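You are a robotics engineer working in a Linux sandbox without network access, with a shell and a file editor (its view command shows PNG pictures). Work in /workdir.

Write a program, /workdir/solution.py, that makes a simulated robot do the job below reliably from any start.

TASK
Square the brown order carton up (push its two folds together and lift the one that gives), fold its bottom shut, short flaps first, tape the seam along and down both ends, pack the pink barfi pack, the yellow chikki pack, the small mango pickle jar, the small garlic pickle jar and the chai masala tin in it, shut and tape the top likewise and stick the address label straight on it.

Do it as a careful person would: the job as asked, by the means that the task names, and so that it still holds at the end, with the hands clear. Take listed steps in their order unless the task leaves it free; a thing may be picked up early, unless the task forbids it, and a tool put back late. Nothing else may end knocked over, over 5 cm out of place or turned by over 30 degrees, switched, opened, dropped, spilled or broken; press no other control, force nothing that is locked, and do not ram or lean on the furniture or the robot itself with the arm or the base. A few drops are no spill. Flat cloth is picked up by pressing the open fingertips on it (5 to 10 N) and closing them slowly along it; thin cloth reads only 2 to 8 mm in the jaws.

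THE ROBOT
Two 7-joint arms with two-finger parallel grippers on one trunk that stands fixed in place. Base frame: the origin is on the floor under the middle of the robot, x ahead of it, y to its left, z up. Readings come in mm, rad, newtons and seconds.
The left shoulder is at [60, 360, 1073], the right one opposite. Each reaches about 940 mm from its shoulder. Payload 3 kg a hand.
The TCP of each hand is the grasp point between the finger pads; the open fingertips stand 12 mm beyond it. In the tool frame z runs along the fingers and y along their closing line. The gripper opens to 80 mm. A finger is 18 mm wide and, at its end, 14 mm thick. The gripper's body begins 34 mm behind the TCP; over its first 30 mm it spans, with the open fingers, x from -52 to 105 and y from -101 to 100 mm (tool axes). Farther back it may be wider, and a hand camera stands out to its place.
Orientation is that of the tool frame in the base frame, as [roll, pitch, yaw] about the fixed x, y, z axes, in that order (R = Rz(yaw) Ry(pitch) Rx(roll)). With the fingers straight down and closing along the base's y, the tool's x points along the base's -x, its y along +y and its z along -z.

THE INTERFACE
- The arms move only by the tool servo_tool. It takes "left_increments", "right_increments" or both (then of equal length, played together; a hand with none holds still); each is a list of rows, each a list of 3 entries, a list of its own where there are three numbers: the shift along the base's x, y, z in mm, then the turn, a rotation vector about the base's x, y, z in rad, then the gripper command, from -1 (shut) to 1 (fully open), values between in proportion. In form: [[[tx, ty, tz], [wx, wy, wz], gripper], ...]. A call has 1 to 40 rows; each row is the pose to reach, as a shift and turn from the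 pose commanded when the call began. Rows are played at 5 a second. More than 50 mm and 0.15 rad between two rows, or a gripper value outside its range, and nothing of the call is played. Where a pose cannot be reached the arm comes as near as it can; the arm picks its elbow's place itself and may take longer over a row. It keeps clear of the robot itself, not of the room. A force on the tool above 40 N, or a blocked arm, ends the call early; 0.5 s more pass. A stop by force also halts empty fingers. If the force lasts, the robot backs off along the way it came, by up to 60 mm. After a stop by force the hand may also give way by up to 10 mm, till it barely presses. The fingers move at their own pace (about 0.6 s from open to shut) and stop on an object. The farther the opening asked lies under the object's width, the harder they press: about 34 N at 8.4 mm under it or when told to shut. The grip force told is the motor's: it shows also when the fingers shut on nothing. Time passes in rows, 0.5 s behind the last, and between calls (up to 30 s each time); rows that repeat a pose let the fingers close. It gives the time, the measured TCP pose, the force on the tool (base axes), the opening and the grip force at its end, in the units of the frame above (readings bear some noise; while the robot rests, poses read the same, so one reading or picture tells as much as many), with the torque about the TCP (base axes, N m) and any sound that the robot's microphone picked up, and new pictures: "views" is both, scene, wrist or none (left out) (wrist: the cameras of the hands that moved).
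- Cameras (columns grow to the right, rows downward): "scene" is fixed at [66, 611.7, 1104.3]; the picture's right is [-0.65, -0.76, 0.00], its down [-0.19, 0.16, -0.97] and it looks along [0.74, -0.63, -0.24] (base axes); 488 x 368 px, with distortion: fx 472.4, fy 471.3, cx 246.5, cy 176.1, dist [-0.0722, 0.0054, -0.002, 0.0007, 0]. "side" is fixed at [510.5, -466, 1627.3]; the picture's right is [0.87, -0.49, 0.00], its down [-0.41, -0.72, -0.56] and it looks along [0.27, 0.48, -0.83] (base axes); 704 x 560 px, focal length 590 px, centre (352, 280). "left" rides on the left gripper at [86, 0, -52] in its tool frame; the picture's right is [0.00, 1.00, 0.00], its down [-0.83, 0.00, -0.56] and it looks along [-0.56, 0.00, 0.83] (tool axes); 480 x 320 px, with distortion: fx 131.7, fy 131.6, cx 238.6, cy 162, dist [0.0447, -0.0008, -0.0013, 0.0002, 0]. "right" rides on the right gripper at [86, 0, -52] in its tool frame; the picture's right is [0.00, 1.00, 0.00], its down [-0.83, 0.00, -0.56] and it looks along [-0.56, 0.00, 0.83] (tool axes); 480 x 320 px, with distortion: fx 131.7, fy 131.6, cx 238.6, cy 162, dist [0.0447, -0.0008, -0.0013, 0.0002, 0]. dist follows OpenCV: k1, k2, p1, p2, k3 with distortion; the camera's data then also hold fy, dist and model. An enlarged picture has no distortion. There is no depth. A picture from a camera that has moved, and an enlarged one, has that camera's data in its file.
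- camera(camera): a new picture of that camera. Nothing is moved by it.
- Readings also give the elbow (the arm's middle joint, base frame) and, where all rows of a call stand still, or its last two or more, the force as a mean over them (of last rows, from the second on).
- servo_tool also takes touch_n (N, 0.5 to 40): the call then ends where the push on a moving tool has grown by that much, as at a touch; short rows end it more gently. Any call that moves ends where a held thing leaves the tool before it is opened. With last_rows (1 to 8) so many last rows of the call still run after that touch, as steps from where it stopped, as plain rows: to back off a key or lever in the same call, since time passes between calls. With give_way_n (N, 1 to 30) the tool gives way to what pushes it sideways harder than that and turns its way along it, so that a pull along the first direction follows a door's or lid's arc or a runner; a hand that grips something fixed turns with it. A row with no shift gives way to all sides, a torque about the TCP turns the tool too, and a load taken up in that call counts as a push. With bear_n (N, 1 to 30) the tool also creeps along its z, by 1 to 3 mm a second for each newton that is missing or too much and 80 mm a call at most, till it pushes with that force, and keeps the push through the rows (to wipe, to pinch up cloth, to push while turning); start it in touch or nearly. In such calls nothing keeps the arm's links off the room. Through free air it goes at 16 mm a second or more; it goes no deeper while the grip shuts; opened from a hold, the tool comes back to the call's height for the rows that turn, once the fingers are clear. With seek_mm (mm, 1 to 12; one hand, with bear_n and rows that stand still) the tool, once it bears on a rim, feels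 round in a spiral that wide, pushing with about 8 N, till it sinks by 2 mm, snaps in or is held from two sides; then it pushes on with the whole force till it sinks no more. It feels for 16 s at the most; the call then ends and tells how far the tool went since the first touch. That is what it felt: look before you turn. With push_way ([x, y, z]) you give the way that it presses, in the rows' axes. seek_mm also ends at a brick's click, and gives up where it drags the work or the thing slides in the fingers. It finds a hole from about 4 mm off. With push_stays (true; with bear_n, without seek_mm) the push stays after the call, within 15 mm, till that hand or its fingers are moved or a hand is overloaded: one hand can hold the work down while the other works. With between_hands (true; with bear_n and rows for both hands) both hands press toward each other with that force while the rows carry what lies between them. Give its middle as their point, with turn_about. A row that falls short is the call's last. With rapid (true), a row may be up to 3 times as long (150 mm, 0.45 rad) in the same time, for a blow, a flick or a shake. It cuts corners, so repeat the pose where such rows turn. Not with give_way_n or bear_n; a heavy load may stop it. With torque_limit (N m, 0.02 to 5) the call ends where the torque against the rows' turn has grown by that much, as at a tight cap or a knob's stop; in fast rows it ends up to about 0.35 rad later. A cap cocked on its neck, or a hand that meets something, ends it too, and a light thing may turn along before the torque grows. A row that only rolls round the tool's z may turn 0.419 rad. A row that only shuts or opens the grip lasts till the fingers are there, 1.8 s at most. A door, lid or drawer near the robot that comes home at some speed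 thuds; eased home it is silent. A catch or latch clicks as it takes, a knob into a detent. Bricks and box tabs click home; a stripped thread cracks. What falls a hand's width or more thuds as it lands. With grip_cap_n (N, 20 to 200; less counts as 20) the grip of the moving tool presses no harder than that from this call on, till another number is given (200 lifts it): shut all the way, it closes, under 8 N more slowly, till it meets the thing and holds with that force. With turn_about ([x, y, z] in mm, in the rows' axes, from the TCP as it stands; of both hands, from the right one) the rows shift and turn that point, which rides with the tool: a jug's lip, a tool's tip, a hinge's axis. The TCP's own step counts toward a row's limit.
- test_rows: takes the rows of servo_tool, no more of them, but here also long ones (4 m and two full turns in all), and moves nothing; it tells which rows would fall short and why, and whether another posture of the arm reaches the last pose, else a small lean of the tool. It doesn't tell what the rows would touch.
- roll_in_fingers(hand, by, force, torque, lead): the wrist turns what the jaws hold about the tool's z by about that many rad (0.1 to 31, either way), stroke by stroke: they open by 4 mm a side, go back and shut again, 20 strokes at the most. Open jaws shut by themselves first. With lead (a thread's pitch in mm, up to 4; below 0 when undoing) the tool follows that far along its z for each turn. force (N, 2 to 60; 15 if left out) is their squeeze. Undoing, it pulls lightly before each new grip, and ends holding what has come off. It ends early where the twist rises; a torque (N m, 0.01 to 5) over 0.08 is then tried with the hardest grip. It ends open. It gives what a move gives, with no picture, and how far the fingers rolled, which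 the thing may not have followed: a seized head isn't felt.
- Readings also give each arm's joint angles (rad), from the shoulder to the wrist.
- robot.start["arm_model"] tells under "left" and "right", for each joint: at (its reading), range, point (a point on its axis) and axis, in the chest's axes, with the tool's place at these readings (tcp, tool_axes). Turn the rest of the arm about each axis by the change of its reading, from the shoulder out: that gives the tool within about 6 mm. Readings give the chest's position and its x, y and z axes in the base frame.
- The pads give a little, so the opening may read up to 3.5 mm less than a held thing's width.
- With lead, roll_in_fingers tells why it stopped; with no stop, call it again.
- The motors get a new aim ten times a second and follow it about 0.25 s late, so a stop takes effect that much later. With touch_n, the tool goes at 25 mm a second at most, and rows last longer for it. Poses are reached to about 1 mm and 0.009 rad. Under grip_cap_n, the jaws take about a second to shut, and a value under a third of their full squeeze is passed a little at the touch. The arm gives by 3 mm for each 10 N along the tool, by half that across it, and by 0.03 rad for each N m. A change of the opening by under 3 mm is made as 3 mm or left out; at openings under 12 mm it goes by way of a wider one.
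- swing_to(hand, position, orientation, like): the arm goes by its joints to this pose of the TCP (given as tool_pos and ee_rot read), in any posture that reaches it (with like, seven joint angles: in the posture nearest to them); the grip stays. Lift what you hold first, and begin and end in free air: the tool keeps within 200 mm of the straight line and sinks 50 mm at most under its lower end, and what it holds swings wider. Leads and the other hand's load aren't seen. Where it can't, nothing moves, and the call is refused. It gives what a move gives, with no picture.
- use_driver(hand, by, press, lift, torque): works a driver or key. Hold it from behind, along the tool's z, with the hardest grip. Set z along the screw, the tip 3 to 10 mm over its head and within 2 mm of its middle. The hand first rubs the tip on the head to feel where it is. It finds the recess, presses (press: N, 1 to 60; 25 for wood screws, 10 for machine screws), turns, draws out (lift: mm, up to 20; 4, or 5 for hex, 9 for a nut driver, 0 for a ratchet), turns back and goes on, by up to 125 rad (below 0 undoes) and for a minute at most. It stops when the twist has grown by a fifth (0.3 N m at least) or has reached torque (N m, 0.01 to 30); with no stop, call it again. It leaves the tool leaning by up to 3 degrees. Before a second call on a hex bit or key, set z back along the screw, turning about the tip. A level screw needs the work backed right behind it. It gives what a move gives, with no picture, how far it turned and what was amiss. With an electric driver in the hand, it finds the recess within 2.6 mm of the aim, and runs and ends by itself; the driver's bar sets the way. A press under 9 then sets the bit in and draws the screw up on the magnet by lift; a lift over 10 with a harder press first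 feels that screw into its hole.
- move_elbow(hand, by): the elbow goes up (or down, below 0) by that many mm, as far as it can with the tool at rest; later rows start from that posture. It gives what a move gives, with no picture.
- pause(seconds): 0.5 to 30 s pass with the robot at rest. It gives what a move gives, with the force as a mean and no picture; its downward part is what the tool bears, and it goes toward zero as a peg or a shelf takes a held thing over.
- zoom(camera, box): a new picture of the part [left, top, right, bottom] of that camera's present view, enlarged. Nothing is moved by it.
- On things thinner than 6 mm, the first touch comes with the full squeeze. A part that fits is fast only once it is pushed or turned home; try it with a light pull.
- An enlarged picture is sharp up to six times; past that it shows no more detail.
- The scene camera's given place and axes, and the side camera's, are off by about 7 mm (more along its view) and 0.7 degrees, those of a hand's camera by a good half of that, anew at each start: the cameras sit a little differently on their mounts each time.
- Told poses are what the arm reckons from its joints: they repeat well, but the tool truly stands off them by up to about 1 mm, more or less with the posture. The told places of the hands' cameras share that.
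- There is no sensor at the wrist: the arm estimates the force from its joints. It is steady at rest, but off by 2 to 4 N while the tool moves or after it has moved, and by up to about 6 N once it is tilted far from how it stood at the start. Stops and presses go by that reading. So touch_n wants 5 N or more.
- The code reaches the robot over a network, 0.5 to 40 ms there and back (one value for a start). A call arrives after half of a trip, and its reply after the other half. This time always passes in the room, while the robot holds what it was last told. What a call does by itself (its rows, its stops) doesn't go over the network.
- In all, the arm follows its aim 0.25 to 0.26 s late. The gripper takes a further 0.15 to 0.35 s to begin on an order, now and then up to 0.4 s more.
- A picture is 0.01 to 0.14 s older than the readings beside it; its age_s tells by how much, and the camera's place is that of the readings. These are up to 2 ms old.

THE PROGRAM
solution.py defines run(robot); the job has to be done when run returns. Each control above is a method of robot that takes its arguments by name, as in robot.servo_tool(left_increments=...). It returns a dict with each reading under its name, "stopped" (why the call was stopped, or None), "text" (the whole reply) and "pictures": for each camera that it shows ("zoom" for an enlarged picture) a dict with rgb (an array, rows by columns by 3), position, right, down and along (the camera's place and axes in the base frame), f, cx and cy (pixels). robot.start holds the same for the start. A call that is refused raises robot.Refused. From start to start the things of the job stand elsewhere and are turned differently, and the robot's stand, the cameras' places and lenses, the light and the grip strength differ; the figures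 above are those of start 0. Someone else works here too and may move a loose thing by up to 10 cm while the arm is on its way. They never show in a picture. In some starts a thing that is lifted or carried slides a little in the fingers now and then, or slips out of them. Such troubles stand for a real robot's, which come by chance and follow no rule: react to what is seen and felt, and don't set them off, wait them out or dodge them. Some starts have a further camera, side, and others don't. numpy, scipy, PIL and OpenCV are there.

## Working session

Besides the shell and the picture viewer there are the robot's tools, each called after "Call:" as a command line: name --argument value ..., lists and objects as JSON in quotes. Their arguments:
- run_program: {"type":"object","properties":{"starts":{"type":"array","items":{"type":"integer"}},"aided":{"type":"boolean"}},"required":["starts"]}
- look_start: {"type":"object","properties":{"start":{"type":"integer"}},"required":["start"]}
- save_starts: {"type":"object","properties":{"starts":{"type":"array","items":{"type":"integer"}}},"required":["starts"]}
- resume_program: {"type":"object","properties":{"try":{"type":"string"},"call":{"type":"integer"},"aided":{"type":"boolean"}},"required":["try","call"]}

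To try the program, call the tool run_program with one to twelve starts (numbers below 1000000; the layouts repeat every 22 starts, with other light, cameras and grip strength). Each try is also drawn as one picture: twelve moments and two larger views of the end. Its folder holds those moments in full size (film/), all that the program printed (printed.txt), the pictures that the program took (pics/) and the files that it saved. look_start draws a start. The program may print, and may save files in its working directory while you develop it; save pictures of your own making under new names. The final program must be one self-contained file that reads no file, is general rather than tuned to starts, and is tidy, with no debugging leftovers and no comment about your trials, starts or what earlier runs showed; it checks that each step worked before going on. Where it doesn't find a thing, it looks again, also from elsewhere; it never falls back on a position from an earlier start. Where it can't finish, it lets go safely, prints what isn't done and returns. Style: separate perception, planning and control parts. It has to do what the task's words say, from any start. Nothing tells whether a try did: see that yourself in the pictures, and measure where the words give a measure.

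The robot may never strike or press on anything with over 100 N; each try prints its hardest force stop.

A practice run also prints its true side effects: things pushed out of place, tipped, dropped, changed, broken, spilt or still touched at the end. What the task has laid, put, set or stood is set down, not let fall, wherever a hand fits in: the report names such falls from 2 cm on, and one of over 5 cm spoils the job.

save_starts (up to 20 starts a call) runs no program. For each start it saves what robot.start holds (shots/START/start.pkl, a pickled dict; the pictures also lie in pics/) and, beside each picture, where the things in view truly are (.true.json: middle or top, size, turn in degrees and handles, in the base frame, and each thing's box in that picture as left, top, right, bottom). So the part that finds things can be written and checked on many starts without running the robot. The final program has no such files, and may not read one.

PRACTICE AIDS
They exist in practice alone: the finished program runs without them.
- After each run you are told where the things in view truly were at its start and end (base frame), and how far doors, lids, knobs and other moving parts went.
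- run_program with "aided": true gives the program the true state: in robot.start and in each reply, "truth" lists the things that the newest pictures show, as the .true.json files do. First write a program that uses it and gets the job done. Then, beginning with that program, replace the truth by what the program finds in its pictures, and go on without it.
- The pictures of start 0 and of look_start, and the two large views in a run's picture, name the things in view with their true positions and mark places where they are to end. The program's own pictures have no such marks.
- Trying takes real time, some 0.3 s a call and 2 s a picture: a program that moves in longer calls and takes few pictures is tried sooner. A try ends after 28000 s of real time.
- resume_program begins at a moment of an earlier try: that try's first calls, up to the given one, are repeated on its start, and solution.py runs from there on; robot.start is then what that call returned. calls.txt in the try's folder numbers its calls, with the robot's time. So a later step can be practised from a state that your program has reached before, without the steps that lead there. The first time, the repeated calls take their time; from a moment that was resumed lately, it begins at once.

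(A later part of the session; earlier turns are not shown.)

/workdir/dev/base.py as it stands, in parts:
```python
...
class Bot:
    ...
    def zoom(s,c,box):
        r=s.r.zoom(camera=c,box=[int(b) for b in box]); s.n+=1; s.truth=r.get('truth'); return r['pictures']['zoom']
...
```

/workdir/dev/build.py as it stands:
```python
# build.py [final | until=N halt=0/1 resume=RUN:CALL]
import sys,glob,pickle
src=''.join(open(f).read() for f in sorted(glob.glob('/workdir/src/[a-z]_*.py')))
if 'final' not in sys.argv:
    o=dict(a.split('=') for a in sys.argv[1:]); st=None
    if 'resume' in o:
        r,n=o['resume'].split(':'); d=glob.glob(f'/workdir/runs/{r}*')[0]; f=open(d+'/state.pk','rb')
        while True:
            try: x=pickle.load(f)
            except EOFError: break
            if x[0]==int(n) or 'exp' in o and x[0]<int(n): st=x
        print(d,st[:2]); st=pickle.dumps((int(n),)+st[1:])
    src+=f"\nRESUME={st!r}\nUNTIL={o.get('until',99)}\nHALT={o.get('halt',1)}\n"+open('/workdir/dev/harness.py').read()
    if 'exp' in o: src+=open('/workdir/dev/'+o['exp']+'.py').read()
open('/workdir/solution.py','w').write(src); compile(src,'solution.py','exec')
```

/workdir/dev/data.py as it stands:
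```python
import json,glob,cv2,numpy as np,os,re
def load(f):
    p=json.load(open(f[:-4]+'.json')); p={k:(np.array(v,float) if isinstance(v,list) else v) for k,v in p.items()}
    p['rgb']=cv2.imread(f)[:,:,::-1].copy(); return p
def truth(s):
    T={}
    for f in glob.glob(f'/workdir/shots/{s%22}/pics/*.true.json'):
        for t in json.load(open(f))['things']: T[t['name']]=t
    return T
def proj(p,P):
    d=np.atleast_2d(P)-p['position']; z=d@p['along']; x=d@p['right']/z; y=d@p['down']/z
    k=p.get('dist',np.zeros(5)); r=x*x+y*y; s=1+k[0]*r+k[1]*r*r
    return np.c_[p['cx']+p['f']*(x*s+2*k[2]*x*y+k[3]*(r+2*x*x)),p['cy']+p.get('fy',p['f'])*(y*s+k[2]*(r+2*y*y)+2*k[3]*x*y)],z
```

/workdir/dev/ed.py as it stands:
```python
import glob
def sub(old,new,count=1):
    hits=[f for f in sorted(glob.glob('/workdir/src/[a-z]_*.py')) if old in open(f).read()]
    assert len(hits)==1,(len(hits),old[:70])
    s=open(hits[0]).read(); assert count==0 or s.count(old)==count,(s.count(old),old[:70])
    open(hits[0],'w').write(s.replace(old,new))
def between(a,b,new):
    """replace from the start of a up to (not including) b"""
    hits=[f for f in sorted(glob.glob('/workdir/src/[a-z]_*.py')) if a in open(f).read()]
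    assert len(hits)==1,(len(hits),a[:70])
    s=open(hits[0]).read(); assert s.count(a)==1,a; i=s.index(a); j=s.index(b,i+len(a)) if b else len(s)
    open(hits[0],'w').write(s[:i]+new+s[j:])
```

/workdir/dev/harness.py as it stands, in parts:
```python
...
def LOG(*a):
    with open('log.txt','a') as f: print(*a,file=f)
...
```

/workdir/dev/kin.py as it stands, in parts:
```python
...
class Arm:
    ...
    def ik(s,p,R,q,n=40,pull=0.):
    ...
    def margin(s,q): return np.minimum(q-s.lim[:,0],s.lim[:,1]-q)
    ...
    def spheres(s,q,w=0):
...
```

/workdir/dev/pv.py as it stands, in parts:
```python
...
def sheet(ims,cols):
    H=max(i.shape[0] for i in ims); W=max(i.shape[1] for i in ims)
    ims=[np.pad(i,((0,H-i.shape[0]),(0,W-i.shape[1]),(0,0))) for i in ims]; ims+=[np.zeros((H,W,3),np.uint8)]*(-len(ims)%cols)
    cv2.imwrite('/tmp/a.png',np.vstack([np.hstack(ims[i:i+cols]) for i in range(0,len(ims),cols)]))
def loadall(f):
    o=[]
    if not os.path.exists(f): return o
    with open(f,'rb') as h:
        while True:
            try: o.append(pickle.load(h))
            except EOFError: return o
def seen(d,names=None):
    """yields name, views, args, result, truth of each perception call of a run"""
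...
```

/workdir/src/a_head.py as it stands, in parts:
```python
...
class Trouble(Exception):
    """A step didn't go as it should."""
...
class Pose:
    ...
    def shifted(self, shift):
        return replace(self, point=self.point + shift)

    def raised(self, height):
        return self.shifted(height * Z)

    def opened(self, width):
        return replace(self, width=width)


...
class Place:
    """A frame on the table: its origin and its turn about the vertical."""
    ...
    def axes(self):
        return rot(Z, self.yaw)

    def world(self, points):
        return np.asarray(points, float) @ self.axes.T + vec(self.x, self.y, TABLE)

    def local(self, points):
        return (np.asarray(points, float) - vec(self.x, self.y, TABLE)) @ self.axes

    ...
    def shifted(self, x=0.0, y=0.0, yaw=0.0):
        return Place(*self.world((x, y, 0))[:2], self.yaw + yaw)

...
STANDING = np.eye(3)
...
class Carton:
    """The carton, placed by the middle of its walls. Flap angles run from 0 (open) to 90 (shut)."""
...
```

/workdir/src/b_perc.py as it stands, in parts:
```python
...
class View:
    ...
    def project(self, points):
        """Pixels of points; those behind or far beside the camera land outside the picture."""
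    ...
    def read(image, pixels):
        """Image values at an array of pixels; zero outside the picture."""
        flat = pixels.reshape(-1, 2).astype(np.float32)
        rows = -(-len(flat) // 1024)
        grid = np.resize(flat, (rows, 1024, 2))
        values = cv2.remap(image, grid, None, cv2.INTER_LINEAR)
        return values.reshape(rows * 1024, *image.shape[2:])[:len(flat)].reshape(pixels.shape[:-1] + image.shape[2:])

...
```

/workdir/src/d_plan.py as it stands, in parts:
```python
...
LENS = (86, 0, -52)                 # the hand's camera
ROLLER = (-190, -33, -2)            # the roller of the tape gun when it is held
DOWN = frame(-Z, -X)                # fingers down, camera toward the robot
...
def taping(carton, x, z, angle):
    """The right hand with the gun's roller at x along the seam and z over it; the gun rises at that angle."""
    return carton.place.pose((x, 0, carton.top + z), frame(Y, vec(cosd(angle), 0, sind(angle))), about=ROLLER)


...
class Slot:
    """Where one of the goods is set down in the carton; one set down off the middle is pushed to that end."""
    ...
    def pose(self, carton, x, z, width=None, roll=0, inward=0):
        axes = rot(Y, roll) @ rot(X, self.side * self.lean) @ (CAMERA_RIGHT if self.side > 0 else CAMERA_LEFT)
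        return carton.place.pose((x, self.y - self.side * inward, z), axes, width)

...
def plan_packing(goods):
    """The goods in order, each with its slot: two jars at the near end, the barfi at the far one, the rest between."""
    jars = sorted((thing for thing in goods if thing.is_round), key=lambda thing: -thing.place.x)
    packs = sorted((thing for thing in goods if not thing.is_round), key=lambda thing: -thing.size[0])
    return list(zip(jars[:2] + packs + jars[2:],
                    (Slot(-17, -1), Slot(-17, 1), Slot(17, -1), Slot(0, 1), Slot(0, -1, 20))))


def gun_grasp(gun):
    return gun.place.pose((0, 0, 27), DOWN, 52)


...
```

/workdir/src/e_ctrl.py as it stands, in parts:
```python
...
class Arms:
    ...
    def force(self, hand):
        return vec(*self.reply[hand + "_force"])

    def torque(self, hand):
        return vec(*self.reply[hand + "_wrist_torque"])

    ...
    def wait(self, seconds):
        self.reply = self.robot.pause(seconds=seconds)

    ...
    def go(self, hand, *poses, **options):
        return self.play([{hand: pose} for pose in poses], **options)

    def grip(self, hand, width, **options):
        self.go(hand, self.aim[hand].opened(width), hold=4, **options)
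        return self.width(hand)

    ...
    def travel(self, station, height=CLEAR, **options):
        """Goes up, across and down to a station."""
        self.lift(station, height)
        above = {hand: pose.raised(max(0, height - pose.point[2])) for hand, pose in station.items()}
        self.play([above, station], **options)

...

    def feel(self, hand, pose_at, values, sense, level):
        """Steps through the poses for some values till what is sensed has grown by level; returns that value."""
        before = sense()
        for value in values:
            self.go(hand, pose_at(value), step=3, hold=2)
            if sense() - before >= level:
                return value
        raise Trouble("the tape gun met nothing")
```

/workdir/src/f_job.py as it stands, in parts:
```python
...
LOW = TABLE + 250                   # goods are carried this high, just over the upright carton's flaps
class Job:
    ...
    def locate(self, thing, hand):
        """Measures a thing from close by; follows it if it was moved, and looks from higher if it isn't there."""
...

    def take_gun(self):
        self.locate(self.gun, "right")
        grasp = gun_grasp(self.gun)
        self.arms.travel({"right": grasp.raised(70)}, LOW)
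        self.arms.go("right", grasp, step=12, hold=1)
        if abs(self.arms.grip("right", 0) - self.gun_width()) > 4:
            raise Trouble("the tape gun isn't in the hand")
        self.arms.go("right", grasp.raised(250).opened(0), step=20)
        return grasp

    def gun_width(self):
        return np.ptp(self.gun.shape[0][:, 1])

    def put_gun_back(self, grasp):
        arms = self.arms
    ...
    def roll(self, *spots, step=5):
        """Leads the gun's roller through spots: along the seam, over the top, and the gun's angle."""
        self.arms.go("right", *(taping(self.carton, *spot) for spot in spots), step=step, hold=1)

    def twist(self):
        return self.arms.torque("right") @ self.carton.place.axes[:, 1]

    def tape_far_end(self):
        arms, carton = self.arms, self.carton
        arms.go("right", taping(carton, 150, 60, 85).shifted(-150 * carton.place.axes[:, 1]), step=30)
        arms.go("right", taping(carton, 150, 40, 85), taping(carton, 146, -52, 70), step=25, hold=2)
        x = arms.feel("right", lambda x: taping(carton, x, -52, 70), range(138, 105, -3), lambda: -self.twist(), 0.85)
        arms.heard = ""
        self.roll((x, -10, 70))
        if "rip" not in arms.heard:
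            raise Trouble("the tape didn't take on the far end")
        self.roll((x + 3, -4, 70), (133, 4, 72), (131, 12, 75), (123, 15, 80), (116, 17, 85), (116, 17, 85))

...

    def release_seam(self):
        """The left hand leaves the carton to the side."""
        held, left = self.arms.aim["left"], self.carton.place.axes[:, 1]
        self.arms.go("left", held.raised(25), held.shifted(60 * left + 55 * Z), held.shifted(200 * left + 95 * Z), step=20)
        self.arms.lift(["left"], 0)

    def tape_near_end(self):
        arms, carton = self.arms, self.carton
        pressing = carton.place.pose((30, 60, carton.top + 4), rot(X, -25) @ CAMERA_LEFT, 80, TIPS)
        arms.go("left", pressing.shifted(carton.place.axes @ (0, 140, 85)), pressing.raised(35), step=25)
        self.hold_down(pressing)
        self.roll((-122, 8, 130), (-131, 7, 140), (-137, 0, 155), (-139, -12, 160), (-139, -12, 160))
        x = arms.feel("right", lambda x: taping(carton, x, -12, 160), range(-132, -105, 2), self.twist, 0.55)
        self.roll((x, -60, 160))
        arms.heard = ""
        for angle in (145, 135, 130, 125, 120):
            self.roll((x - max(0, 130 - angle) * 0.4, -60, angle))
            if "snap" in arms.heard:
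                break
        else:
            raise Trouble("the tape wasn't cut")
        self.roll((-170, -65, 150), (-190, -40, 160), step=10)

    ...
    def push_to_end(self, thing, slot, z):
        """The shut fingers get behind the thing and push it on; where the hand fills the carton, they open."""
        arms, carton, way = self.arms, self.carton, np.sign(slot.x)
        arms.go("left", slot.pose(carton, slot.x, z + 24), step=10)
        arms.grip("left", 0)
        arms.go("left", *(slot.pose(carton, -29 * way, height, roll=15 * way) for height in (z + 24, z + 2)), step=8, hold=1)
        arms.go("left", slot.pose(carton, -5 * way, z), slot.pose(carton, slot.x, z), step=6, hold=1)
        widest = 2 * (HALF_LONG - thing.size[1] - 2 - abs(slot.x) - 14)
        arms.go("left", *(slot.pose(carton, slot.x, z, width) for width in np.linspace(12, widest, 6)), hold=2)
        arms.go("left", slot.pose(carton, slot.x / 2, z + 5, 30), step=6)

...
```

```bash
cd /workdir/dev; cat > k2.py <<'E'
import numpy as np
K={}; exec(open('kin.py').read(),K)
from pv import *
A=K['ARM']['right']
Q={x[0]:x for x in loadall('/workdir/runs/065_start11/q.pk')}
for n in(129,135,140,143,147,152,155,156,159): print(n,Q[n][3],A.margin(np.array(Q[n][3])).round(2).min())
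print(A.lim.T)
for lower in(0,90):
  c=Carton(Place(668,-62,-22),STANDING,lower=lower); q=np.array(Q[147][3])
  for z,a in((-12,160),(-12,170),(-12,180),(-60,180),(-60,170),(-60,160),(-60,130)):
    p=taping(c,-130,z,a); q,e=A.ik(p.point,p.axes,q,60,.02); S,H=A.spheres(q,22)
    print(lower,z,a,p.point,round(e,1),q,A.margin(q).min().round(2),'table',K['boxdist'](np.vstack([S,np.c_[H,np.zeros(len(H))]]),*K['TABLE']).min().round())
E
python3 k2.py
```

```text
129 [-0.106, 1.033, 0.349, 1.004, 1.496, 1.059, 1.436] 0.64
135 [-0.188, 0.654, 0.435, 1.442, 1.607, 1.002, 1.103] 0.97
140 [-0.237, 0.45, 0.499, 1.765, 1.759, 0.993, 0.949] 1.1
143 [-0.126, -0.176, 0.634, 2.487, 2.295, 1.056, 0.096] 0.55
147 [-0.059, -0.108, 0.831, 2.714, 2.649, 1.155, -0.916] 0.21
152 [-0.087, 0.134, 0.787, 2.674, 2.578, 1.206, -1.091] 0.28
155 [-0.147, -0.037, 0.73, 2.585, 2.421, 1.126, -0.279] 0.44
156 [0.017, -0.047, 0.876, 2.765, 2.789, 1.199, -1.049] 0.07
159 [-0.049, -0.363, 0.578, 2.464, 2.255, 0.981, 0.161] 0.57
[[-2.9 -1.7 -2.9  0.1 -2.9 -0.6 -3.6]
 [ 2.9  1.7  2.9  3.   2.9  3.1  2.1]]
0 -12 160 [ 393.1   51.2 1013.5] 0.0 [-0.1 -0.1  0.8  2.7  2.7  1.1 -1. ] 0.19 table 252.0
0 -12 170 [380.   56.5 983. ] 0.0 [-0.1  0.   0.8  2.7  2.7  1.2 -1.3] 0.16 table 228.0
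0 -12 180 [372.1  59.7 950.5] 0.0 [-0.   0.2  0.8  2.7  2.7  1.2 -1.6] 0.17 table 204.0
0 -60 180 [372.1  59.7 902.5] 0.0 [ 0.   0.4  0.7  2.6  2.6  1.3 -1.7] 0.24 table 182.0
0 -60 170 [380.   56.5 935. ] 0.0 [-0.1  0.3  0.8  2.7  2.6  1.2 -1.4] 0.22 table 202.0
0 -60 160 [393.1  51.2 965.5] 0.0 [-0.1  0.2  0.8  2.7  2.6  1.2 -1.1] 0.22 table 221.0
0 -60 130 [ 458.4   24.8 1036.3] 0.0 [-0.2 -0.   0.8  2.6  2.5  1.1 -0.3] 0.38 table 261.0
90 -12 160 [393.1  51.2 931. ] 0.0 [-0.1  0.3  0.8  2.6  2.6  1.2 -1.3] 0.26 table 204.0
90 -12 170 [380.   56.5 900.5] 0.0 [-0.   0.4  0.7  2.6  2.6  1.3 -1.5] 0.27 table 189.0
90 -12 180 [372.1  59.7 868. ] 0.0 [ 0.1  0.5  0.6  2.6  2.6  1.3 -1.8] 0.28 table 173.0
90 -60 180 [372.1  59.7 820. ] 0.0 [ 0.2  0.7  0.5  2.5  2.5  1.4 -1.8] 0.33 table 157.0
90 -60 170 [380.   56.5 852.5] 0.0 [ 0.1  0.6  0.6  2.6  2.5  1.3 -1.6] 0.32 table 164.0
90 -60 160 [393.1  51.2 883. ] 0.0 [ 0.   0.5  0.6  2.6  2.5  1.3 -1.4] 0.32 table 171.0
90 -60 130 [458.4  24.8 953.8] 0.0 [-0.1  0.3  0.6  2.5  2.5  1.2 -0.6] 0.41 table 185.0
```

```bash
cd /workdir/dev; python3 - <<'E'
from ed import *
between('''    def feel(self, hand, pose_at''',None,'''    def push_at(self, hand, point, normal):
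        """The push along a normal on a point of the tool, from the force and the torque together."""
        lever = np.cross(self.aim[hand].axes @ point, normal) / 1000
        return (self.force(hand) @ normal + 75 * self.torque(hand) @ lever) / (1 + 75 * lever @ lever)
''')
between('''    def twist(self):''','''    def release_seam''','''    def feel(self, spots, normal, level):
        """Steps the roller through spots till it is pushed back along a normal; returns that spot."""
        pushes = []
        for spot in spots:
            self.arms.go("right", taping(self.carton, *spot), step=4, hold=2)
            pushes.append(self.arms.push_at("right", ROLLER, self.carton.place.axes @ normal))
            if pushes[-1] - pushes[0] >= level:
                return spot
        raise Trouble("the tape gun met nothing")

    def tape_far_end(self):
        arms, carton = self.arms, self.carton
        arms.go("right", taping(carton, 150, 60, 85).shifted(-150 * carton.place.axes[:, 1]), step=30)
        arms.go("right", taping(carton, 150, 40, 85), taping(carton, 146, -52, 70), step=25)
        x = self.feel([(x, -52, 70) for x in range(141, 105, -3)], X, 2.2)[0] - 4
        arms.heard = ""
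        self.roll((x, -52, 70), (x, -10, 70))
        if "rip" not in arms.heard:
            raise Trouble("the tape didn't take on the far end")
        self.roll((x + 3, -4, 70), (133, 4, 72), (131, 12, 75), (123, 15, 80), (116, 20, 85))

    def tape_seam(self):
        z = self.feel([(116, z, 85) for z in (17, *np.arange(12.5, -8, -1.5))], Z, 7.5)[1]
        self.roll((35, z, 85), step=8)
        self.release_seam()
        self.roll((0, z - 1.5, 115), (-115, z - 2.5, 120), step=8)

''')
between('''        self.roll((-122, 8, 130), (-131''','''        arms.heard = ""
        for angle''','''        self.roll((-122, 8, 130), (-131, 7, 140), (-137, 0, 155), (-141, -12, 168))
        x = self.feel([(x, -12, 168) for x in (-139, *np.arange(-135, -105, 1.5))], -X, 2.5)[0] + 1.5
        self.roll((x, -12, 168), (x, -60, 168))
''')
sub('''self.roll((x - max(0, 130 - angle) * 0.4, -60, angle))''','''self.roll((x + 2 - max(0, 130 - angle) * 0.4, -60, angle))''')
sub('''self.roll((-170, -65, 150), (-190, -40, 160), step=10)''','''self.roll((-165, -65, 140), (-175, -40, 145), step=10)''')
sub('Slot(17, -1), Slot(0, 1)','Slot(17, 1), Slot(0, 1)')
sub('''        arms.go("left", *(slot.pose(carton, -29 * way, height, roll=15 * way) for height in (z + 24, z + 2)), step=8, hold=1)
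        arms.go("left", slot.pose(carton, -5 * way, z), slot.pose(carton, slot.x, z), step=6, hold=1)
''','''        slot = replace(slot, lean=6 * (slot.side < 0))      # keeps the forearm off the right flap
        arms.go("left", *(slot.pose(carton, -28 * way, z + up, roll=12 * way) for up in (24, 11)), step=8, hold=1)
        arms.go("left", slot.pose(carton, -17 * way, z + 8), slot.pose(carton, -10 * way, z), slot.pose(carton, slot.x, z),
                step=6, hold=1)
''')
E
python3 build.py resume=065_start5:111
```

```text
/workdir/runs/065_start5 (111, 6)
```

Call:
resume_program --try "065_start5" --call 111 --aided true

```text
start 5: the program ran to its end; ended at 356 s after 24 calls; force stops 0; side effects: order carton back bottom is still touched; order carton front bottom is still touched; order tape gun is still touched; picture: runs/067_start5/film.png
truly, at the start (base frame, mm): brown order carton middle [722.0, 62.0, 742.0], turned -87.0 degrees; pink barfi pack middle [788.0, 357.0, 758.0], turned 7.0 degrees; brown order carton inside top [678.0, 60.0, 828.0], turned -87.0 degrees; yellow chikki pack middle [899.0, 223.0, 755.0], turned -20.0 degrees; small mango pickle jar middle [659.0, 239.0, 761.0], turned -73.0 degrees; small garlic pickle jar middle [633.0, 341.0, 761.0], turned -88.0 degrees; chai masala tin middle [750.0, 252.0, 761.0], turned -93.0 degrees; address label middle [911.0, -274.0, 815.0], turned -82.0 degrees; brown order carton back bottom flap middle [637.0, -113.0, 752.0], turned to 0.0 degrees (shut 90.0, open 0.0); brown order carton right bottom flap middle [642.0, -147.0, 745.0], turned to -0.0 degrees (shut 90.0, open 0.0); brown order carton back wall middle [730.0, -108.0, 752.0], turned to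 178.0 degrees (shut 90.0, open 0.0); brown order carton right wall middle [732.0, -143.0, 745.0], turned to 2.0 degrees (shut 90.0, open 0.0); brown order carton front bottom flap middle [628.0, 57.0, 742.0], turned to 0.0 degrees (shut 90.0, open 0.0); brown order carton left bottom flap middle [630.0, 92.0, 749.0], turned to 0.0 degrees (shut 90.0, open 0.0); brown order carton back top flap middle [824.0, -103.0, 752.0], turned to 0.0 degrees (shut 90.0, open 0.0); brown order carton right top flap middle [822.0, -139.0, 745.0], turned to -0.0 degrees (shut 90.0, open 0.0)
truly, at the end (base frame, mm): brown order carton middle [640.0, -139.0, 876.0], turned -21.0 degrees; pink barfi pack middle [788.0, 357.0, 758.0], turned 7.0 degrees; brown order carton inside top [670.0, -58.0, 921.0], turned -21.0 degrees; yellow chikki pack middle [899.0, 223.0, 755.0], turned -20.0 degrees; small mango pickle jar middle [659.0, 239.0, 761.0], turned -73.0 degrees; small garlic pickle jar middle [633.0, 341.0, 761.0], turned -88.0 degrees; chai masala tin middle [750.0, 252.0, 761.0], turned -93.0 degrees; address label middle [911.0, -274.0, 815.0], turned -82.0 degrees; brown order carton left bottom flap middle [597.0, -31.0, 923.0], turned to 90.0 degrees (shut 90.0, open 0.0); red tape gun middle [886.0, -123.0, 1038.0], turned 114.0 degrees; brown order carton left wall middle [556.0, -15.0, 876.0], turned to 89.7 degrees (shut 90.0, open 0.0); brown order carton front bottom flap middle [655.0, -99.0, 927.0], turned to 90.3 degrees (shut 90.0, open 0.0); brown order carton back bottom flap middle [686.0, -18.0, 927.0], turned to 90.3 degrees (shut 90.0, open 0.0); brown order carton back wall middle [701.0, 23.0, 876.0], turned to 90.3 degrees (shut 90.0, open 0.0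); brown order carton left top flap middle [556.0, -15.0, 786.0], turned to -0.0 degrees (shut 90.0, open 0.0); brown order carton right bottom flap middle [744.0, -86.0, 923.0], turned to 90.0 degrees (shut 90.0, open 0.0)
truly, parts that move: brown order carton back bottom flap turns from 90 (shut) to 0 (open) degrees: 0 at the start, -0.4 to 90.3 on the way, 90.3 at the end; brown order carton right bottom flap turns from 90 (shut) to 0 (open) degrees: -0 at the start, -0 to 115.9 on the way, 90 at the end; brown order carton back wall turns from 90 (shut) to 0 (open) degrees: 178 at the start, 47 to 178 on the way, 90.3 at the end; brown order carton right wall turns from 90 (shut) to 0 (open) degrees: 2 at the start, 2 to 133 on the way, 89.5 at the end; brown order carton front bottom flap turns from 90 (shut) to 0 (open) degrees: 0 at the start, -0.3 to 90.3 on the way, 90.3 at the end; brown order carton left bottom flap turns from 90 (shut) to 0 (open) degrees: 0 at the start, 0 to 115.5 on the way, 90 at the end; brown order carton back top flap turns from 90 (shut) to 0 (open) degrees: 0 at the start, -0.9 to 4 on the way, 0.7 at the end; brown order carton right top flap turns from 90 (shut) to 0 (open) degrees: -0 at the start, -0 to 0.1 on the way, 0.1 at the end
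TROUBLE tape the bottom 135 the tape didn't take on the far end
```

```bash
cd /workdir; cut -c1-200 $(ls -d runs/* | tail -1)/log.txt | grep -v 'travel\|quarter' | tail -n +8
```

```text
#127 t340 tape>take_gun r[ 682.1 -496.2 1016.3] F[ 0.8 -0.5 -4.6] w22.1 M[-0.01, 0.38, 0.1] 
#128 t345 tape>tape_far_end r[ 805.3 -264.9 1175.7] F[-1.3 -2.3 -2.6] w21.8 M[-0.16, 0.28, -0.07] 
#129 t348 tape>tape_far_end r[ 897.3 -139.  1044.1] F[-1.9 -1.5 -3. ] w21.8 M[-0.16, 0.33, -0.2] 
#130 t349 tape_far_end>feel r[ 892.9 -137.7 1045. ] F[-0.9 -1.2 -2.8] w21.8 M[-0.1, 0.09, 0.01] 
#131 t350 tape_far_end>feel r[ 890.  -136.7 1044.8] F[-1.5 -1.7 -2.8] w21.8 M[-0.08, 0.22, -0.06] 
#132 t351 tape_far_end>feel r[ 887.4 -135.3 1044.4] F[-1.4 -2.  -3.4] w21.8 M[0.03, 0.28, 0.03] 
#133 t352 tape_far_end>feel r[ 884.5 -134.7 1044.4] F[ 1.1 -2.8 -3.2] w22.1 M[-0.24, -0.14, 0.01] 
#134 t353 tape_far_end>feel r[ 882.5 -134.  1044.9] F[ 1.8 -3.1 -3.7] w22.1 M[-0.25, -0.22, -0.07] 
#135 t356 tape_far_end>roll r[ 879.  -133.3 1086.6] F[ 0.8 -2.5 -4. ] w22.4 M[-0.27, -0.08, -0.3] 
!! the tape didn't take on the far end
== end #135 t356
```

```bash
cd /workdir; grep grip runs/067_start5/log.txt | cut -c1-200; python3 - <<'E'
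import pickle,glob
for s in range(20):
    try: d=pickle.load(open(f'/workdir/shots/{s}/start.pkl','rb'))
    except Exception as e: print(s,e); continue
    if s==5: print(d.keys()); print(d['text'][:1500])
E
```

```text
#126 t337 take_gun>grip r[ 681.8 -495.8  766.9] F[-0.6 -1.2  0.3] w22.1 g23.5 M[0.11, -0.12, 0.21] 
dict_keys(['stopped', 'text', 'time_s', 'left_tool_pos', 'left_ee_rot', 'left_force', 'left_wrist_torque', 'left_width', 'left_grasp_force', 'left_joint angles', 'left_elbow', 'right_tool_pos', 'right_ee_rot', 'right_force', 'right_wrist_torque', 'right_width', 'right_grasp_force', 'right_joint angles', 'right_elbow', 'chest position', 'chest axes', 'pictures', 'arm_model'])
time_s: 0.0
left_tool_pos: [481.2, 374.8, 1008.9]
left_ee_rot: [3.141, 0.0, -3.14]
left_force: [0.0, 0.0, 0.0]
left_wrist_torque: [0.0, 0.0, 0.0]
left_width: 79.9
left_grasp_force: 0.0
left_joint angles: [-0.059, -0.298, 0.023, 2.566, 0.01, 0.873, -0.04]
left_elbow: [45.9, 357.0, 1399.0]
right_tool_pos: [588.8, -106.8, 1087.5]
right_ee_rot: [3.142, -0.002, 3.14]
right_force: [0.0, 0.0, 0.0]
right_wrist_torque: [0.0, 0.0, 0.0]
right_width: 79.9
right_grasp_force: 0.1
right_joint angles: [0.365, 0.105, 0.086, 1.894, -0.009, 1.145, 0.454]
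right_elbow: [165.0, -312.9, 1379.0]
chest position: [-0.1, 0.0, 1073.1]
chest axes: [[1.0, 0.0, 0.0], [0.0, 1.0, 0.0], [0.0, 0.0, 1.0]]
```

View /workdir/runs/067_start5/film.png

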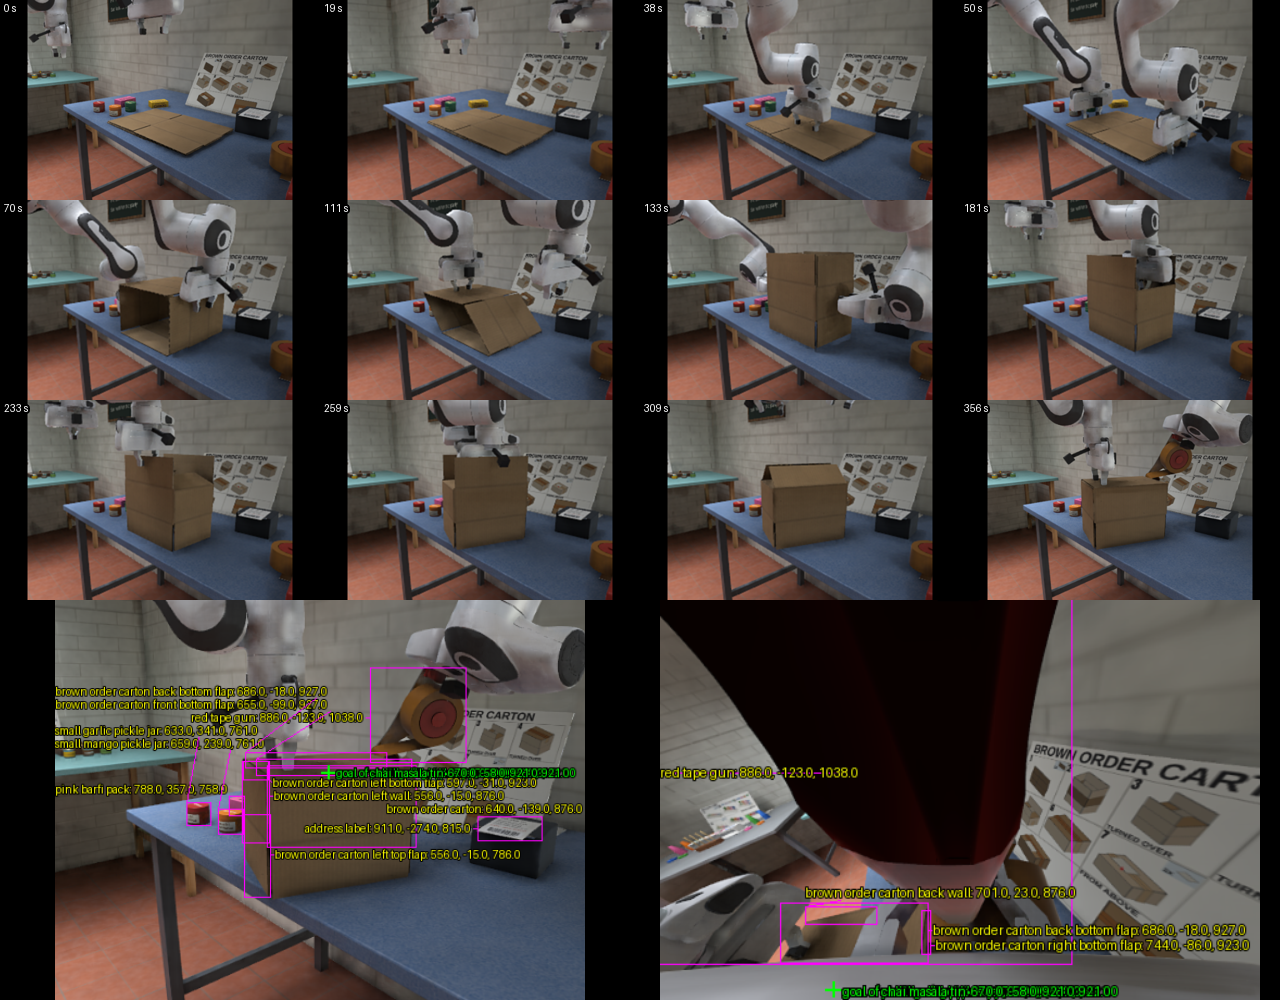

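```bash
cd /workdir; grep -l "Ty " runs/*/printed.txt | tr '\n' ' '; for f in $(grep -l "Ty " runs/*/printed.txt | tail -5); do echo; echo $f; grep "Ty " $f | cut -c1-130 | head -22; done | tail -62; grep -ho "grasp[_ a-z]*: *[0-9.]*" -r runs/*/printed.txt | sort | uniq -c | sort -rn | head -5
```

```text
runs/055_start0/printed.txt runs/056_start0/printed.txt runs/057_start0/printed.txt runs/058_start0/printed.txt 
runs/055_start0/printed.txt
(140, -55, 85) [139.4   0.3 -55.8] F [ 1.6  0.2 -6.2] Ty 0.28 w 21.9 
(135, -55, 85) [136.   -0.4 -56.1] F [ 3.7  0.6 -5.8] Ty -0.21 w 21.9 
(132, -55, 85) [135.7  -0.2 -55.8] F [ 4.6  0.  -5.4] Ty -0.40 w 21.9 
(129, -55, 85) [135.2  -0.6 -56.6] F [ 6.6  0.4 -5.1] Ty -0.58 w 21.9 
(126, -55, 85) [133.1  -0.8 -56. ] F [ 6.9  0.1 -5.8] Ty -0.67 w 22.1 
(126, -40, 85) [132.   -1.1 -42. ] F [ 6.3  0.7 -6.7] Ty -0.67 w 22.3 heard: rip
(126, -25, 85) [131.8  -1.1 -26.8] F [ 5.6  1.1 -7. ] Ty -0.64 w 22.3 heard: rip
(126, -10, 85) [131.8  -1.2 -11.5] F [ 6.   0.5 -6.4] Ty -0.72 w 22.3 heard: rip
(110, 8, 85) [117.7   0.2   8.8] F [ 8.7 -0.4 -0.6] Ty -0.96 w 22.8 heard: rip
(30, 8, 85) [44.1 -1.5  8.4] F [9.7 0.1 0.7] Ty -1.52 w 31.7 
(-115, 8, 130) [-116.2   -0.4    7.8] F [ 1.  -0.8 -7.1] Ty 0.53 w 21.9 

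runs/056_start0/printed.txt
(140, -55, 70) [137.5  -0.3 -54.6] F [ 0.2 -0.2 -6.2] Ty 0.24 w 21.9 
(130, -55, 70) [135.3  -0.5 -57.2] F [ 5.9  0.3 -6. ] Ty -0.75 w 22.1 
(124, -55, 70) [129.9  -0.9 -57.3] F [ 6.8 -0.4 -5.8] Ty -0.87 w 22.3 
(124, -40, 70) [129.3  -1.3 -42.4] F [ 5.4 -1.  -6. ] Ty -0.75 w 22.5 heard: rip
(124, -25, 70) [129.1  -1.2 -27.7] F [ 6.3  0.5 -6.4] Ty -0.66 w 22.5 heard: rip
(124, -10, 70) [129.1  -1.  -12.2] F [ 5.9  0.6 -6.3] Ty -0.65 w 22.5 heard: rip
(116, 14, 85) [114.1  -0.9  14.5] F [ 0.6 -0.1 -5.7] Ty 0.22 w 21.9 
(116, 9, 85) [113.3  -0.6  12.4] F [0.1 0.1 0.8] Ty 0.44 w 21.9 heard: rip
(116, 7.5, 85) [112.9  -0.4  12.4] F [0.4 0.5 2.8] Ty 0.52 w 21.9 
(35, 7.5, 85) [32.2 -0.4 12.1] F [ 1.9 -1.8  3.6] Ty 0.49 w 21.9 heard: rip, rip
(-115, 5, 120) [-111.9    1.2    9.7] F [-0.1 -1.4  3.9] Ty -0.39 w 22.3 heard: rip, rip, rip, rip
(-134, -8, 160) [-133.    -0.9   -3.3] F [ 0.6 -0.2 -6.1] Ty 0.47 w 21.9 
(-128, -10, 160) [-126.8   -0.8   -4.2] F [ 0.  -0.1 -6.5] Ty 0.52 w 21.9 
(-128, -30, 160) [-126.4   -0.4  -24. ] F [ 0.8 -0.2 -5.1] Ty 0.45 w 21.9 
(-128, -50, 160) [-126.5   -0.4  -44.3] F [-1.2 -0.7 -4.4] Ty 0.57 w 21.9 
(-128, -75, 160) [-127.    -0.7  -69.1] F [-0.5 -0.5 -5.9] Ty 0.64 w 21.9 
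(-130, -75, 145) [-127.1    0.5  -69.8] F [-0.1 -1.7 -6. ] Ty 0.48 w 21.9 
(-130, -75, 140) [-127.2    0.7  -70.5] F [-0.9 -1.5 -6.9] Ty 0.47 w 21.9 
(-130, -75, 135) [-126.4   -0.4  -70.4] F [-0.2 -1.2 -6.7] Ty 0.44 w 21.9 
(-130, -75, 130) [-126.3   -0.9  -70.8] F [-1.6 -1.1 -5. ] Ty 0.42 w 21.9 
(-190, -20, 160) [-188.4   -0.5  -14.5] F [ 1.9 -1.2 -4.7] Ty 0.40 w 21.9 

runs/057_start0/printed.txt
(-135, -12, 160) [-137.1   -1.2  -13.3] F [-1.  -1.3 -4.9] Ty 0.40 w 21.9 
(-131, -12, 160) [-136.1   -0.1  -15.6] F [-5.8 -1.2 -5.6] Ty 0.89 w 21.9 heard: rip
(-128, -12, 160) [-134.9    0.9  -16.3] F [-7.9 -2.3 -5.6] Ty 1.02 w 22.1 
(-128, -30, 160) [-134.2    0.9  -34.8] F [-7.3 -2.  -5.9] Ty 1.14 w 22.1 heard: rip
(-128, -55, 160) [-134.1    0.3  -59.1] F [-5.1 -1.5 -5.8] Ty 0.99 w 22.1 heard: rip
(-128, -78, 160) [-134.2   -0.1  -82.4] F [-4.8 -1.3 -5.9] Ty 0.96 w 22.1 
(-128, -78, 145) [-132.1    0.4  -80.7] F [-2.6 -0.1 -5.5] Ty 0.88 w 22.3 
(-128, -78, 140) [-131.8    0.1  -80. ] F [-4.4 -0.7 -4.5] Ty 0.88 w 22.3 
(-128, -78, 135) [-134.3    1.4  -78.9] F [-9.2 -0.2 -3.9] Ty 0.96 w 22.3 
(-128, -78, 130) [-139.     2.6  -77.8] F [-18.2  -0.8   1.6] Ty 1.15 w 22.3 
(-190, -20, 160) [-191.3    0.3  -20.6] F [ 2.  -0.6 -5.7] Ty 0.47 w 22.3 

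runs/058_start0/printed.txt
(-125, -60, 160) [-132.2    0.7  -65.2] F [-7.4 -0.8 -5.1] Ty 1.17 w 22.3 
(-128, -60, 145) [-130.6    0.2  -61.4] F [-1.4 -1.  -5.9] Ty 0.67 w 22.3 
(-128, -60, 135) [-129.5   -1.   -59.9] F [-2.5 -0.5 -4.8] Ty 0.67 w 22.3 
(np.float64(-128.0804473714225), -60, 130) [-131.     0.9  -59.8] F [-4.3 -0.5 -4.6] Ty 0.75 w 22.3 heard: snap
(-190, -40, 160) [-191.6   -1.1  -40.8] F [ 0.6 -0.4 -5.6] Ty 0.48 w 22.3 
      2 grasp_force: 0.1
```

```bash
cd /workdir; ls runs/067_start5/pics | tail -5; grep -l "gun" dev/e*.py dev/g*.py | head -20; cat dev/g1.py | head -40; ls runs/*/pics/*zoom* | wc -l
```

```text
146_right.png
148_right.json
148_right.png
152_right.json
152_right.png
dev/e15.py
dev/e16.py
dev/e17.py
dev/e18.py
dev/e19.py
dev/e24.py
dev/e25.py
dev/e26.py
dev/g1.py
dev/g2.py
def run(robot):
    b=Bot(robot)
    G=rot(Z,5); H=V(767,-489,769); R=G@DOWN
    p=H+G@V(45,0,0)
    b.go(left=(V(450,400,1150),),right=(p+V(0,0,80),R,.3),quiet=True)
    b.go(right=(p+V(0,0,-2),),step=15,hold=2)
    b.cam('right'); b.tell('gun')
    b.grip('right',-1); print(b.last['right_grasp_force'])
    for dz in(10,30,100):
        b.go(right=(p+V(0,0,dz),),step=8,hold=3); print(b.last['right_wrist_torque'])
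        b.cam('right'); T=b.tell('gun')
    print(T)
    robot.pause(seconds=10); b.n+=1
    b.cam('right'); T=b.tell('gun'); b.cam('side'); b.cam('scene')
692
```

```bash
cd /workdir/dev; cat > x2.py <<'E'
def experiment(j):
    a=j.arms; c=j.carton; a.aim['right']=taping(c,129,-52,70).opened(0)
    for x in(123,117,111):
        j.roll((x,-52,70)); a.wait(.5); LOG(x,a.push_at('right',ROLLER,c.place.axes[:,0]))
        j.roll((x,-40,70)); LOG(a.push_at('right',ROLLER,c.place.axes[:,0]))
        if 'rip' in a.heard: break
        j.roll((x,-52,70))
    j.robot=a.robot
    a.robot.zoom(camera='scene',box=[290,70,430,210])
E
python3 build.py resume=067_start5:134 exp=x2; python3 - <<'E'
from pv import *
for name,views,a,r,T in seen('/workdir/runs/067_start5',['find_thing']):
    ims=[]
    for v in views:
        # top-down rectification at z=40 and z=53
        xs,ys=np.meshgrid(np.arange(-120,230,.5),np.arange(110,-80,-.5))
        P=r.world(np.stack([xs,ys,np.full_like(xs,40)],-1)); px=v.project(P).astype(np.float32)
        im=cv2.remap(v.rgb[:,:,::-1].copy(),px,None,cv2.INTER_CUBIC); im=(255*(np.clip(im,0,255)/255)**.6).astype(np.uint8)
        for x in range(-100,221,20): cv2.line(im,((x+120)*2,370),((x+120)*2,380),(255,255,255))
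        cv2.rectangle(im,((-9+120)*2,(110-25)*2),((9+120)*2,(110-11)*2),(0,255,0)); ims.append(im); print(r.local(v.position))
    sheet(ims,1)
E
```

```text
/workdir/runs/067_start5 (111, 6)
[-64.1  43.3 276. ]
[ 10.7 -55.  275.7]
```

Call:
resume_program --try "067_start5" --call 134 --aided true

```text
start 5: the program ran to its end; ended at 368 s after 13 calls; force stops 0; side effects: order carton back bottom is still touched; order carton front bottom is still touched; order tape gun is still touched; picture: runs/068_start5/film.png
truly, at the start (base frame, mm): brown order carton middle [722.0, 62.0, 742.0], turned -87.0 degrees; pink barfi pack middle [788.0, 357.0, 758.0], turned 7.0 degrees; brown order carton inside top [678.0, 60.0, 828.0], turned -87.0 degrees; yellow chikki pack middle [899.0, 223.0, 755.0], turned -20.0 degrees; small mango pickle jar middle [659.0, 239.0, 761.0], turned -73.0 degrees; small garlic pickle jar middle [633.0, 341.0, 761.0], turned -88.0 degrees; chai masala tin middle [750.0, 252.0, 761.0], turned -93.0 degrees; address label middle [911.0, -274.0, 815.0], turned -82.0 degrees; brown order carton back bottom flap middle [637.0, -113.0, 752.0], turned to 0.0 degrees (shut 90.0, open 0.0); brown order carton right bottom flap middle [642.0, -147.0, 745.0], turned to -0.0 degrees (shut 90.0, open 0.0); brown order carton back wall middle [730.0, -108.0, 752.0], turned to 178.0 degrees (shut 90.0, open 0.0); brown order carton right wall middle [732.0, -143.0, 745.0], turned to 2.0 degrees (shut 90.0, open 0.0); brown order carton front bottom flap middle [628.0, 57.0, 742.0], turned to 0.0 degrees (shut 90.0, open 0.0); brown order carton left bottom flap middle [630.0, 92.0, 749.0], turned to 0.0 degrees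 (shut 90.0, open 0.0); brown order carton back top flap middle [824.0, -103.0, 752.0], turned to 0.0 degrees (shut 90.0, open 0.0); brown order carton right top flap middle [822.0, -139.0, 745.0], turned to -0.0 degrees (shut 90.0, open 0.0)
truly, at the end (base frame, mm): brown order carton middle [640.0, -140.0, 876.0], turned -21.0 degrees; pink barfi pack middle [788.0, 357.0, 758.0], turned 7.0 degrees; brown order carton inside top [670.0, -58.0, 921.0], turned -21.0 degrees; yellow chikki pack middle [899.0, 223.0, 755.0], turned -20.0 degrees; small mango pickle jar middle [659.0, 239.0, 761.0], turned -73.0 degrees; small garlic pickle jar middle [633.0, 341.0, 761.0], turned -88.0 degrees; chai masala tin middle [750.0, 252.0, 761.0], turned -93.0 degrees; address label middle [911.0, -274.0, 815.0], turned -82.0 degrees; brown order carton left bottom flap middle [597.0, -31.0, 923.0], turned to 90.0 degrees (shut 90.0, open 0.0); red tape gun middle [877.0, -120.0, 996.0], turned 105.0 degrees; brown order carton left wall middle [556.0, -15.0, 876.0], turned to 89.7 degrees (shut 90.0, open 0.0); brown order carton front bottom flap middle [655.0, -99.0, 927.0], turned to 90.3 degrees (shut 90.0, open 0.0); brown order carton back bottom flap middle [686.0, -18.0, 927.0], turned to 90.3 degrees (shut 90.0, open 0.0); brown order carton back wall middle [701.0, 23.0, 876.0], turned to 90.3 degrees (shut 90.0, open 0.0); brown order carton left top flap middle [556.0, -15.0, 786.0], turned to -0.0 degrees (shut 90.0, open 0.0); brown order carton right bottom flap middle [744.0, -86.0, 923.0], turned to 90.0 degrees (shut 90.0, open 0.0)
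truly, parts that move: brown order carton back bottom flap turns from 90 (shut) to 0 (open) degrees: 0 at the start, 0 to 90.3 on the way, 90.3 at the end; brown order carton right bottom flap turns from 90 (shut) to 0 (open) degrees: -0 at the start, -0 to 90 on the way, 90 at the end; brown order carton back wall turns from 90 (shut) to 0 (open) degrees: 178 at the start, 90.3 to 178 on the way, 90.3 at the end; brown order carton right wall turns from 90 (shut) to 0 (open) degrees: 2 at the start, 2 to 89.7 on the way, 89.7 at the end; brown order carton front bottom flap turns from 90 (shut) to 0 (open) degrees: 0 at the start, 0 to 90.3 on the way, 90.3 at the end; brown order carton left bottom flap turns from 90 (shut) to 0 (open) degrees: 0 at the start, 0 to 90 on the way, 90 at the end; brown order carton back top flap turns from 90 (shut) to 0 (open) degrees: 0 at the start, 0 to 1 on the way, 0.5 at the end; brown order carton right top flap turns from 90 (shut) to 0 (open) degrees: -0 at the start, -0 to -0 on the way, -0 at the end
```

```bash
cd /workdir; cut -c1-200 $(ls -d runs/* | tail -1)/log.txt
```

```text
#135 t354 experiment>roll r[ 876.8 -133.2 1044.8] F[ 2.2 -2.9 -3. ] w22.4 M[-0.32, -0.27, -0.21] 
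#136 t356 experiment>wait l[594.9 -31.2 941.6] F[-5.4  0.7 25.5] w78.9 r[ 876.8 -133.3 1044.8] F[ 2.2 -3.  -2.9] w22.4 M[-0.32, -0.25, -0.2] 
123 2.402287361190965
#137 t357 experiment>roll r[ 876.9 -132.8 1056.7] F[ 0.4 -3.2 -3.7] w22.8 M[-0.16, -0.26, -0.37] 
1.682151366543075
#138 t358 experiment>roll r[ 877.2 -132.9 1044.5] F[ 0.7 -3.  -3. ] w22.8 M[-0.51, -0.31, -0.17] 
#139 t359 experiment>roll r[ 871.4 -131.  1044.7] F[ 2.4 -3.1 -3.1] w23.4 M[-0.17, -0.29, -0.25] 
#140 t360 experiment>wait l[594.9 -31.2 941.6] F[-5.3  0.7 25.5] w78.9 r[ 871.4 -131.  1044.7] F[ 2.6 -3.1 -3.1] w23.4 M[-0.16, -0.31, -0.22] 
117 2.5314083155201548
#141 t362 experiment>roll r[ 871.6 -130.7 1056.7] F[ 2.8 -3.1 -3. ] w23.4 M[-0.36, -0.47, -0.2] 
3.485186895334384
#142 t363 experiment>roll r[ 871.6 -130.9 1044.8] F[ 2.3 -3.  -2. ] w23.4 M[-0.31, -0.29, -0.05] 
#143 t364 experiment>roll r[ 866.3 -128.4 1045. ] F[ 3.6 -3.  -3. ] w23.8 M[-0.16, -0.48, -0.08] 
#144 t365 experiment>wait l[594.9 -31.2 941.6] F[-5.4  0.6 25.5] w78.9 r[ 866.3 -128.4 1045. ] F[ 3.5 -3.1 -2.8] w23.8 M[-0.16, -0.45, -0.07] 
111 3.3404617608526945
#145 t366 experiment>roll r[ 865.7 -128.3 1056.9] F[ 2.  -2.4 -3.2] w24.1 M[-0.26, -0.37, -0.42] 
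2.631135596248195
#146 t368 experiment>roll r[ 866.3 -128.3 1044.7] F[ 1.1 -3.9 -1.9] w24.1 M[-0.37, -0.27, 0.01] 
== end #147 t368
```

View /tmp/a.png

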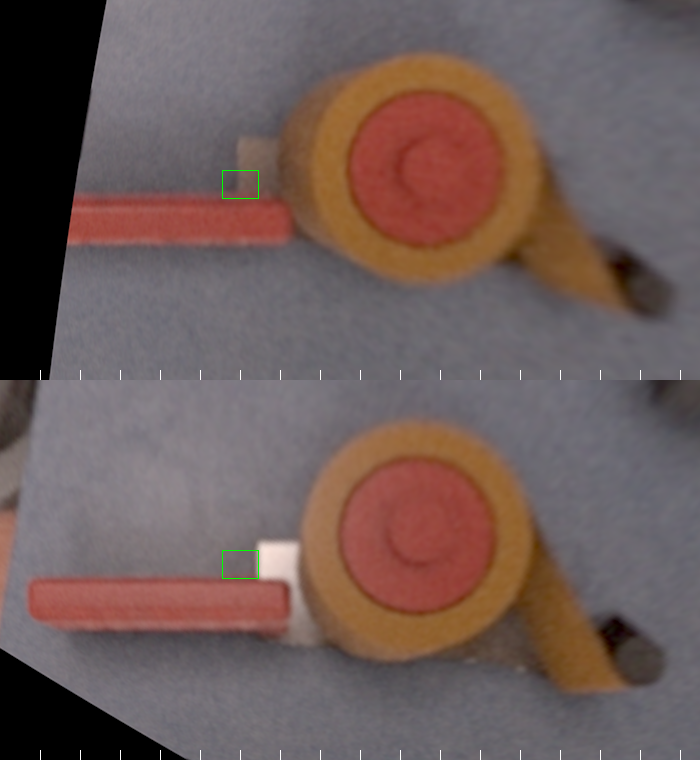

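```bash
cd /workdir/dev; python3 - <<'E'
from ed import *
sub('ROLLER = (-190, -33, -2)            # the roller of the tape gun when it is held','''SNUG = 21                           # so far along the tape gun's handle, a finger lies against its roll
ROLLER = (SNUG - 190, -33, -2)      # the gun's roller when it is held there''')
sub('''def gun_grasp(gun):
    return gun.place.pose((0, 0, 27), DOWN, 52)''','''def gun_grasp(gun, along=SNUG, width=52):
    return gun.place.pose((along, 0, 27), DOWN, width)''')
between('''    def take_gun(self):''','''    def gun_width''','''    def take_gun(self):
        """The fingers slide up to the roll, which keeps the gun from twisting out of them on the far end."""
        arms, gun = self.arms, self.gun
        self.locate(gun, "right")
        arms.travel({"right": gun_grasp(gun, 8).raised(70)}, LOW)
        arms.go("right", gun_grasp(gun, 8), step=12, hold=1)
        arms.grip("right", 27)
        arms.go("right", gun_grasp(gun, SNUG + 5, 27), step=3, hold=2)
        if abs(arms.grip("right", 0) - self.gun_width()) > 4:
            raise Trouble("the tape gun isn't in the hand")
        arms.go("right", arms.aim["right"].raised(250), step=20)
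        return gun_grasp(gun)

''')
sub('''X, 2.2)[0] - 4''','''X, 2.2)[0] - 6''')
E
python3 build.py resume=065_start5:111
```

```text
/workdir/runs/065_start5 (111, 6)
```

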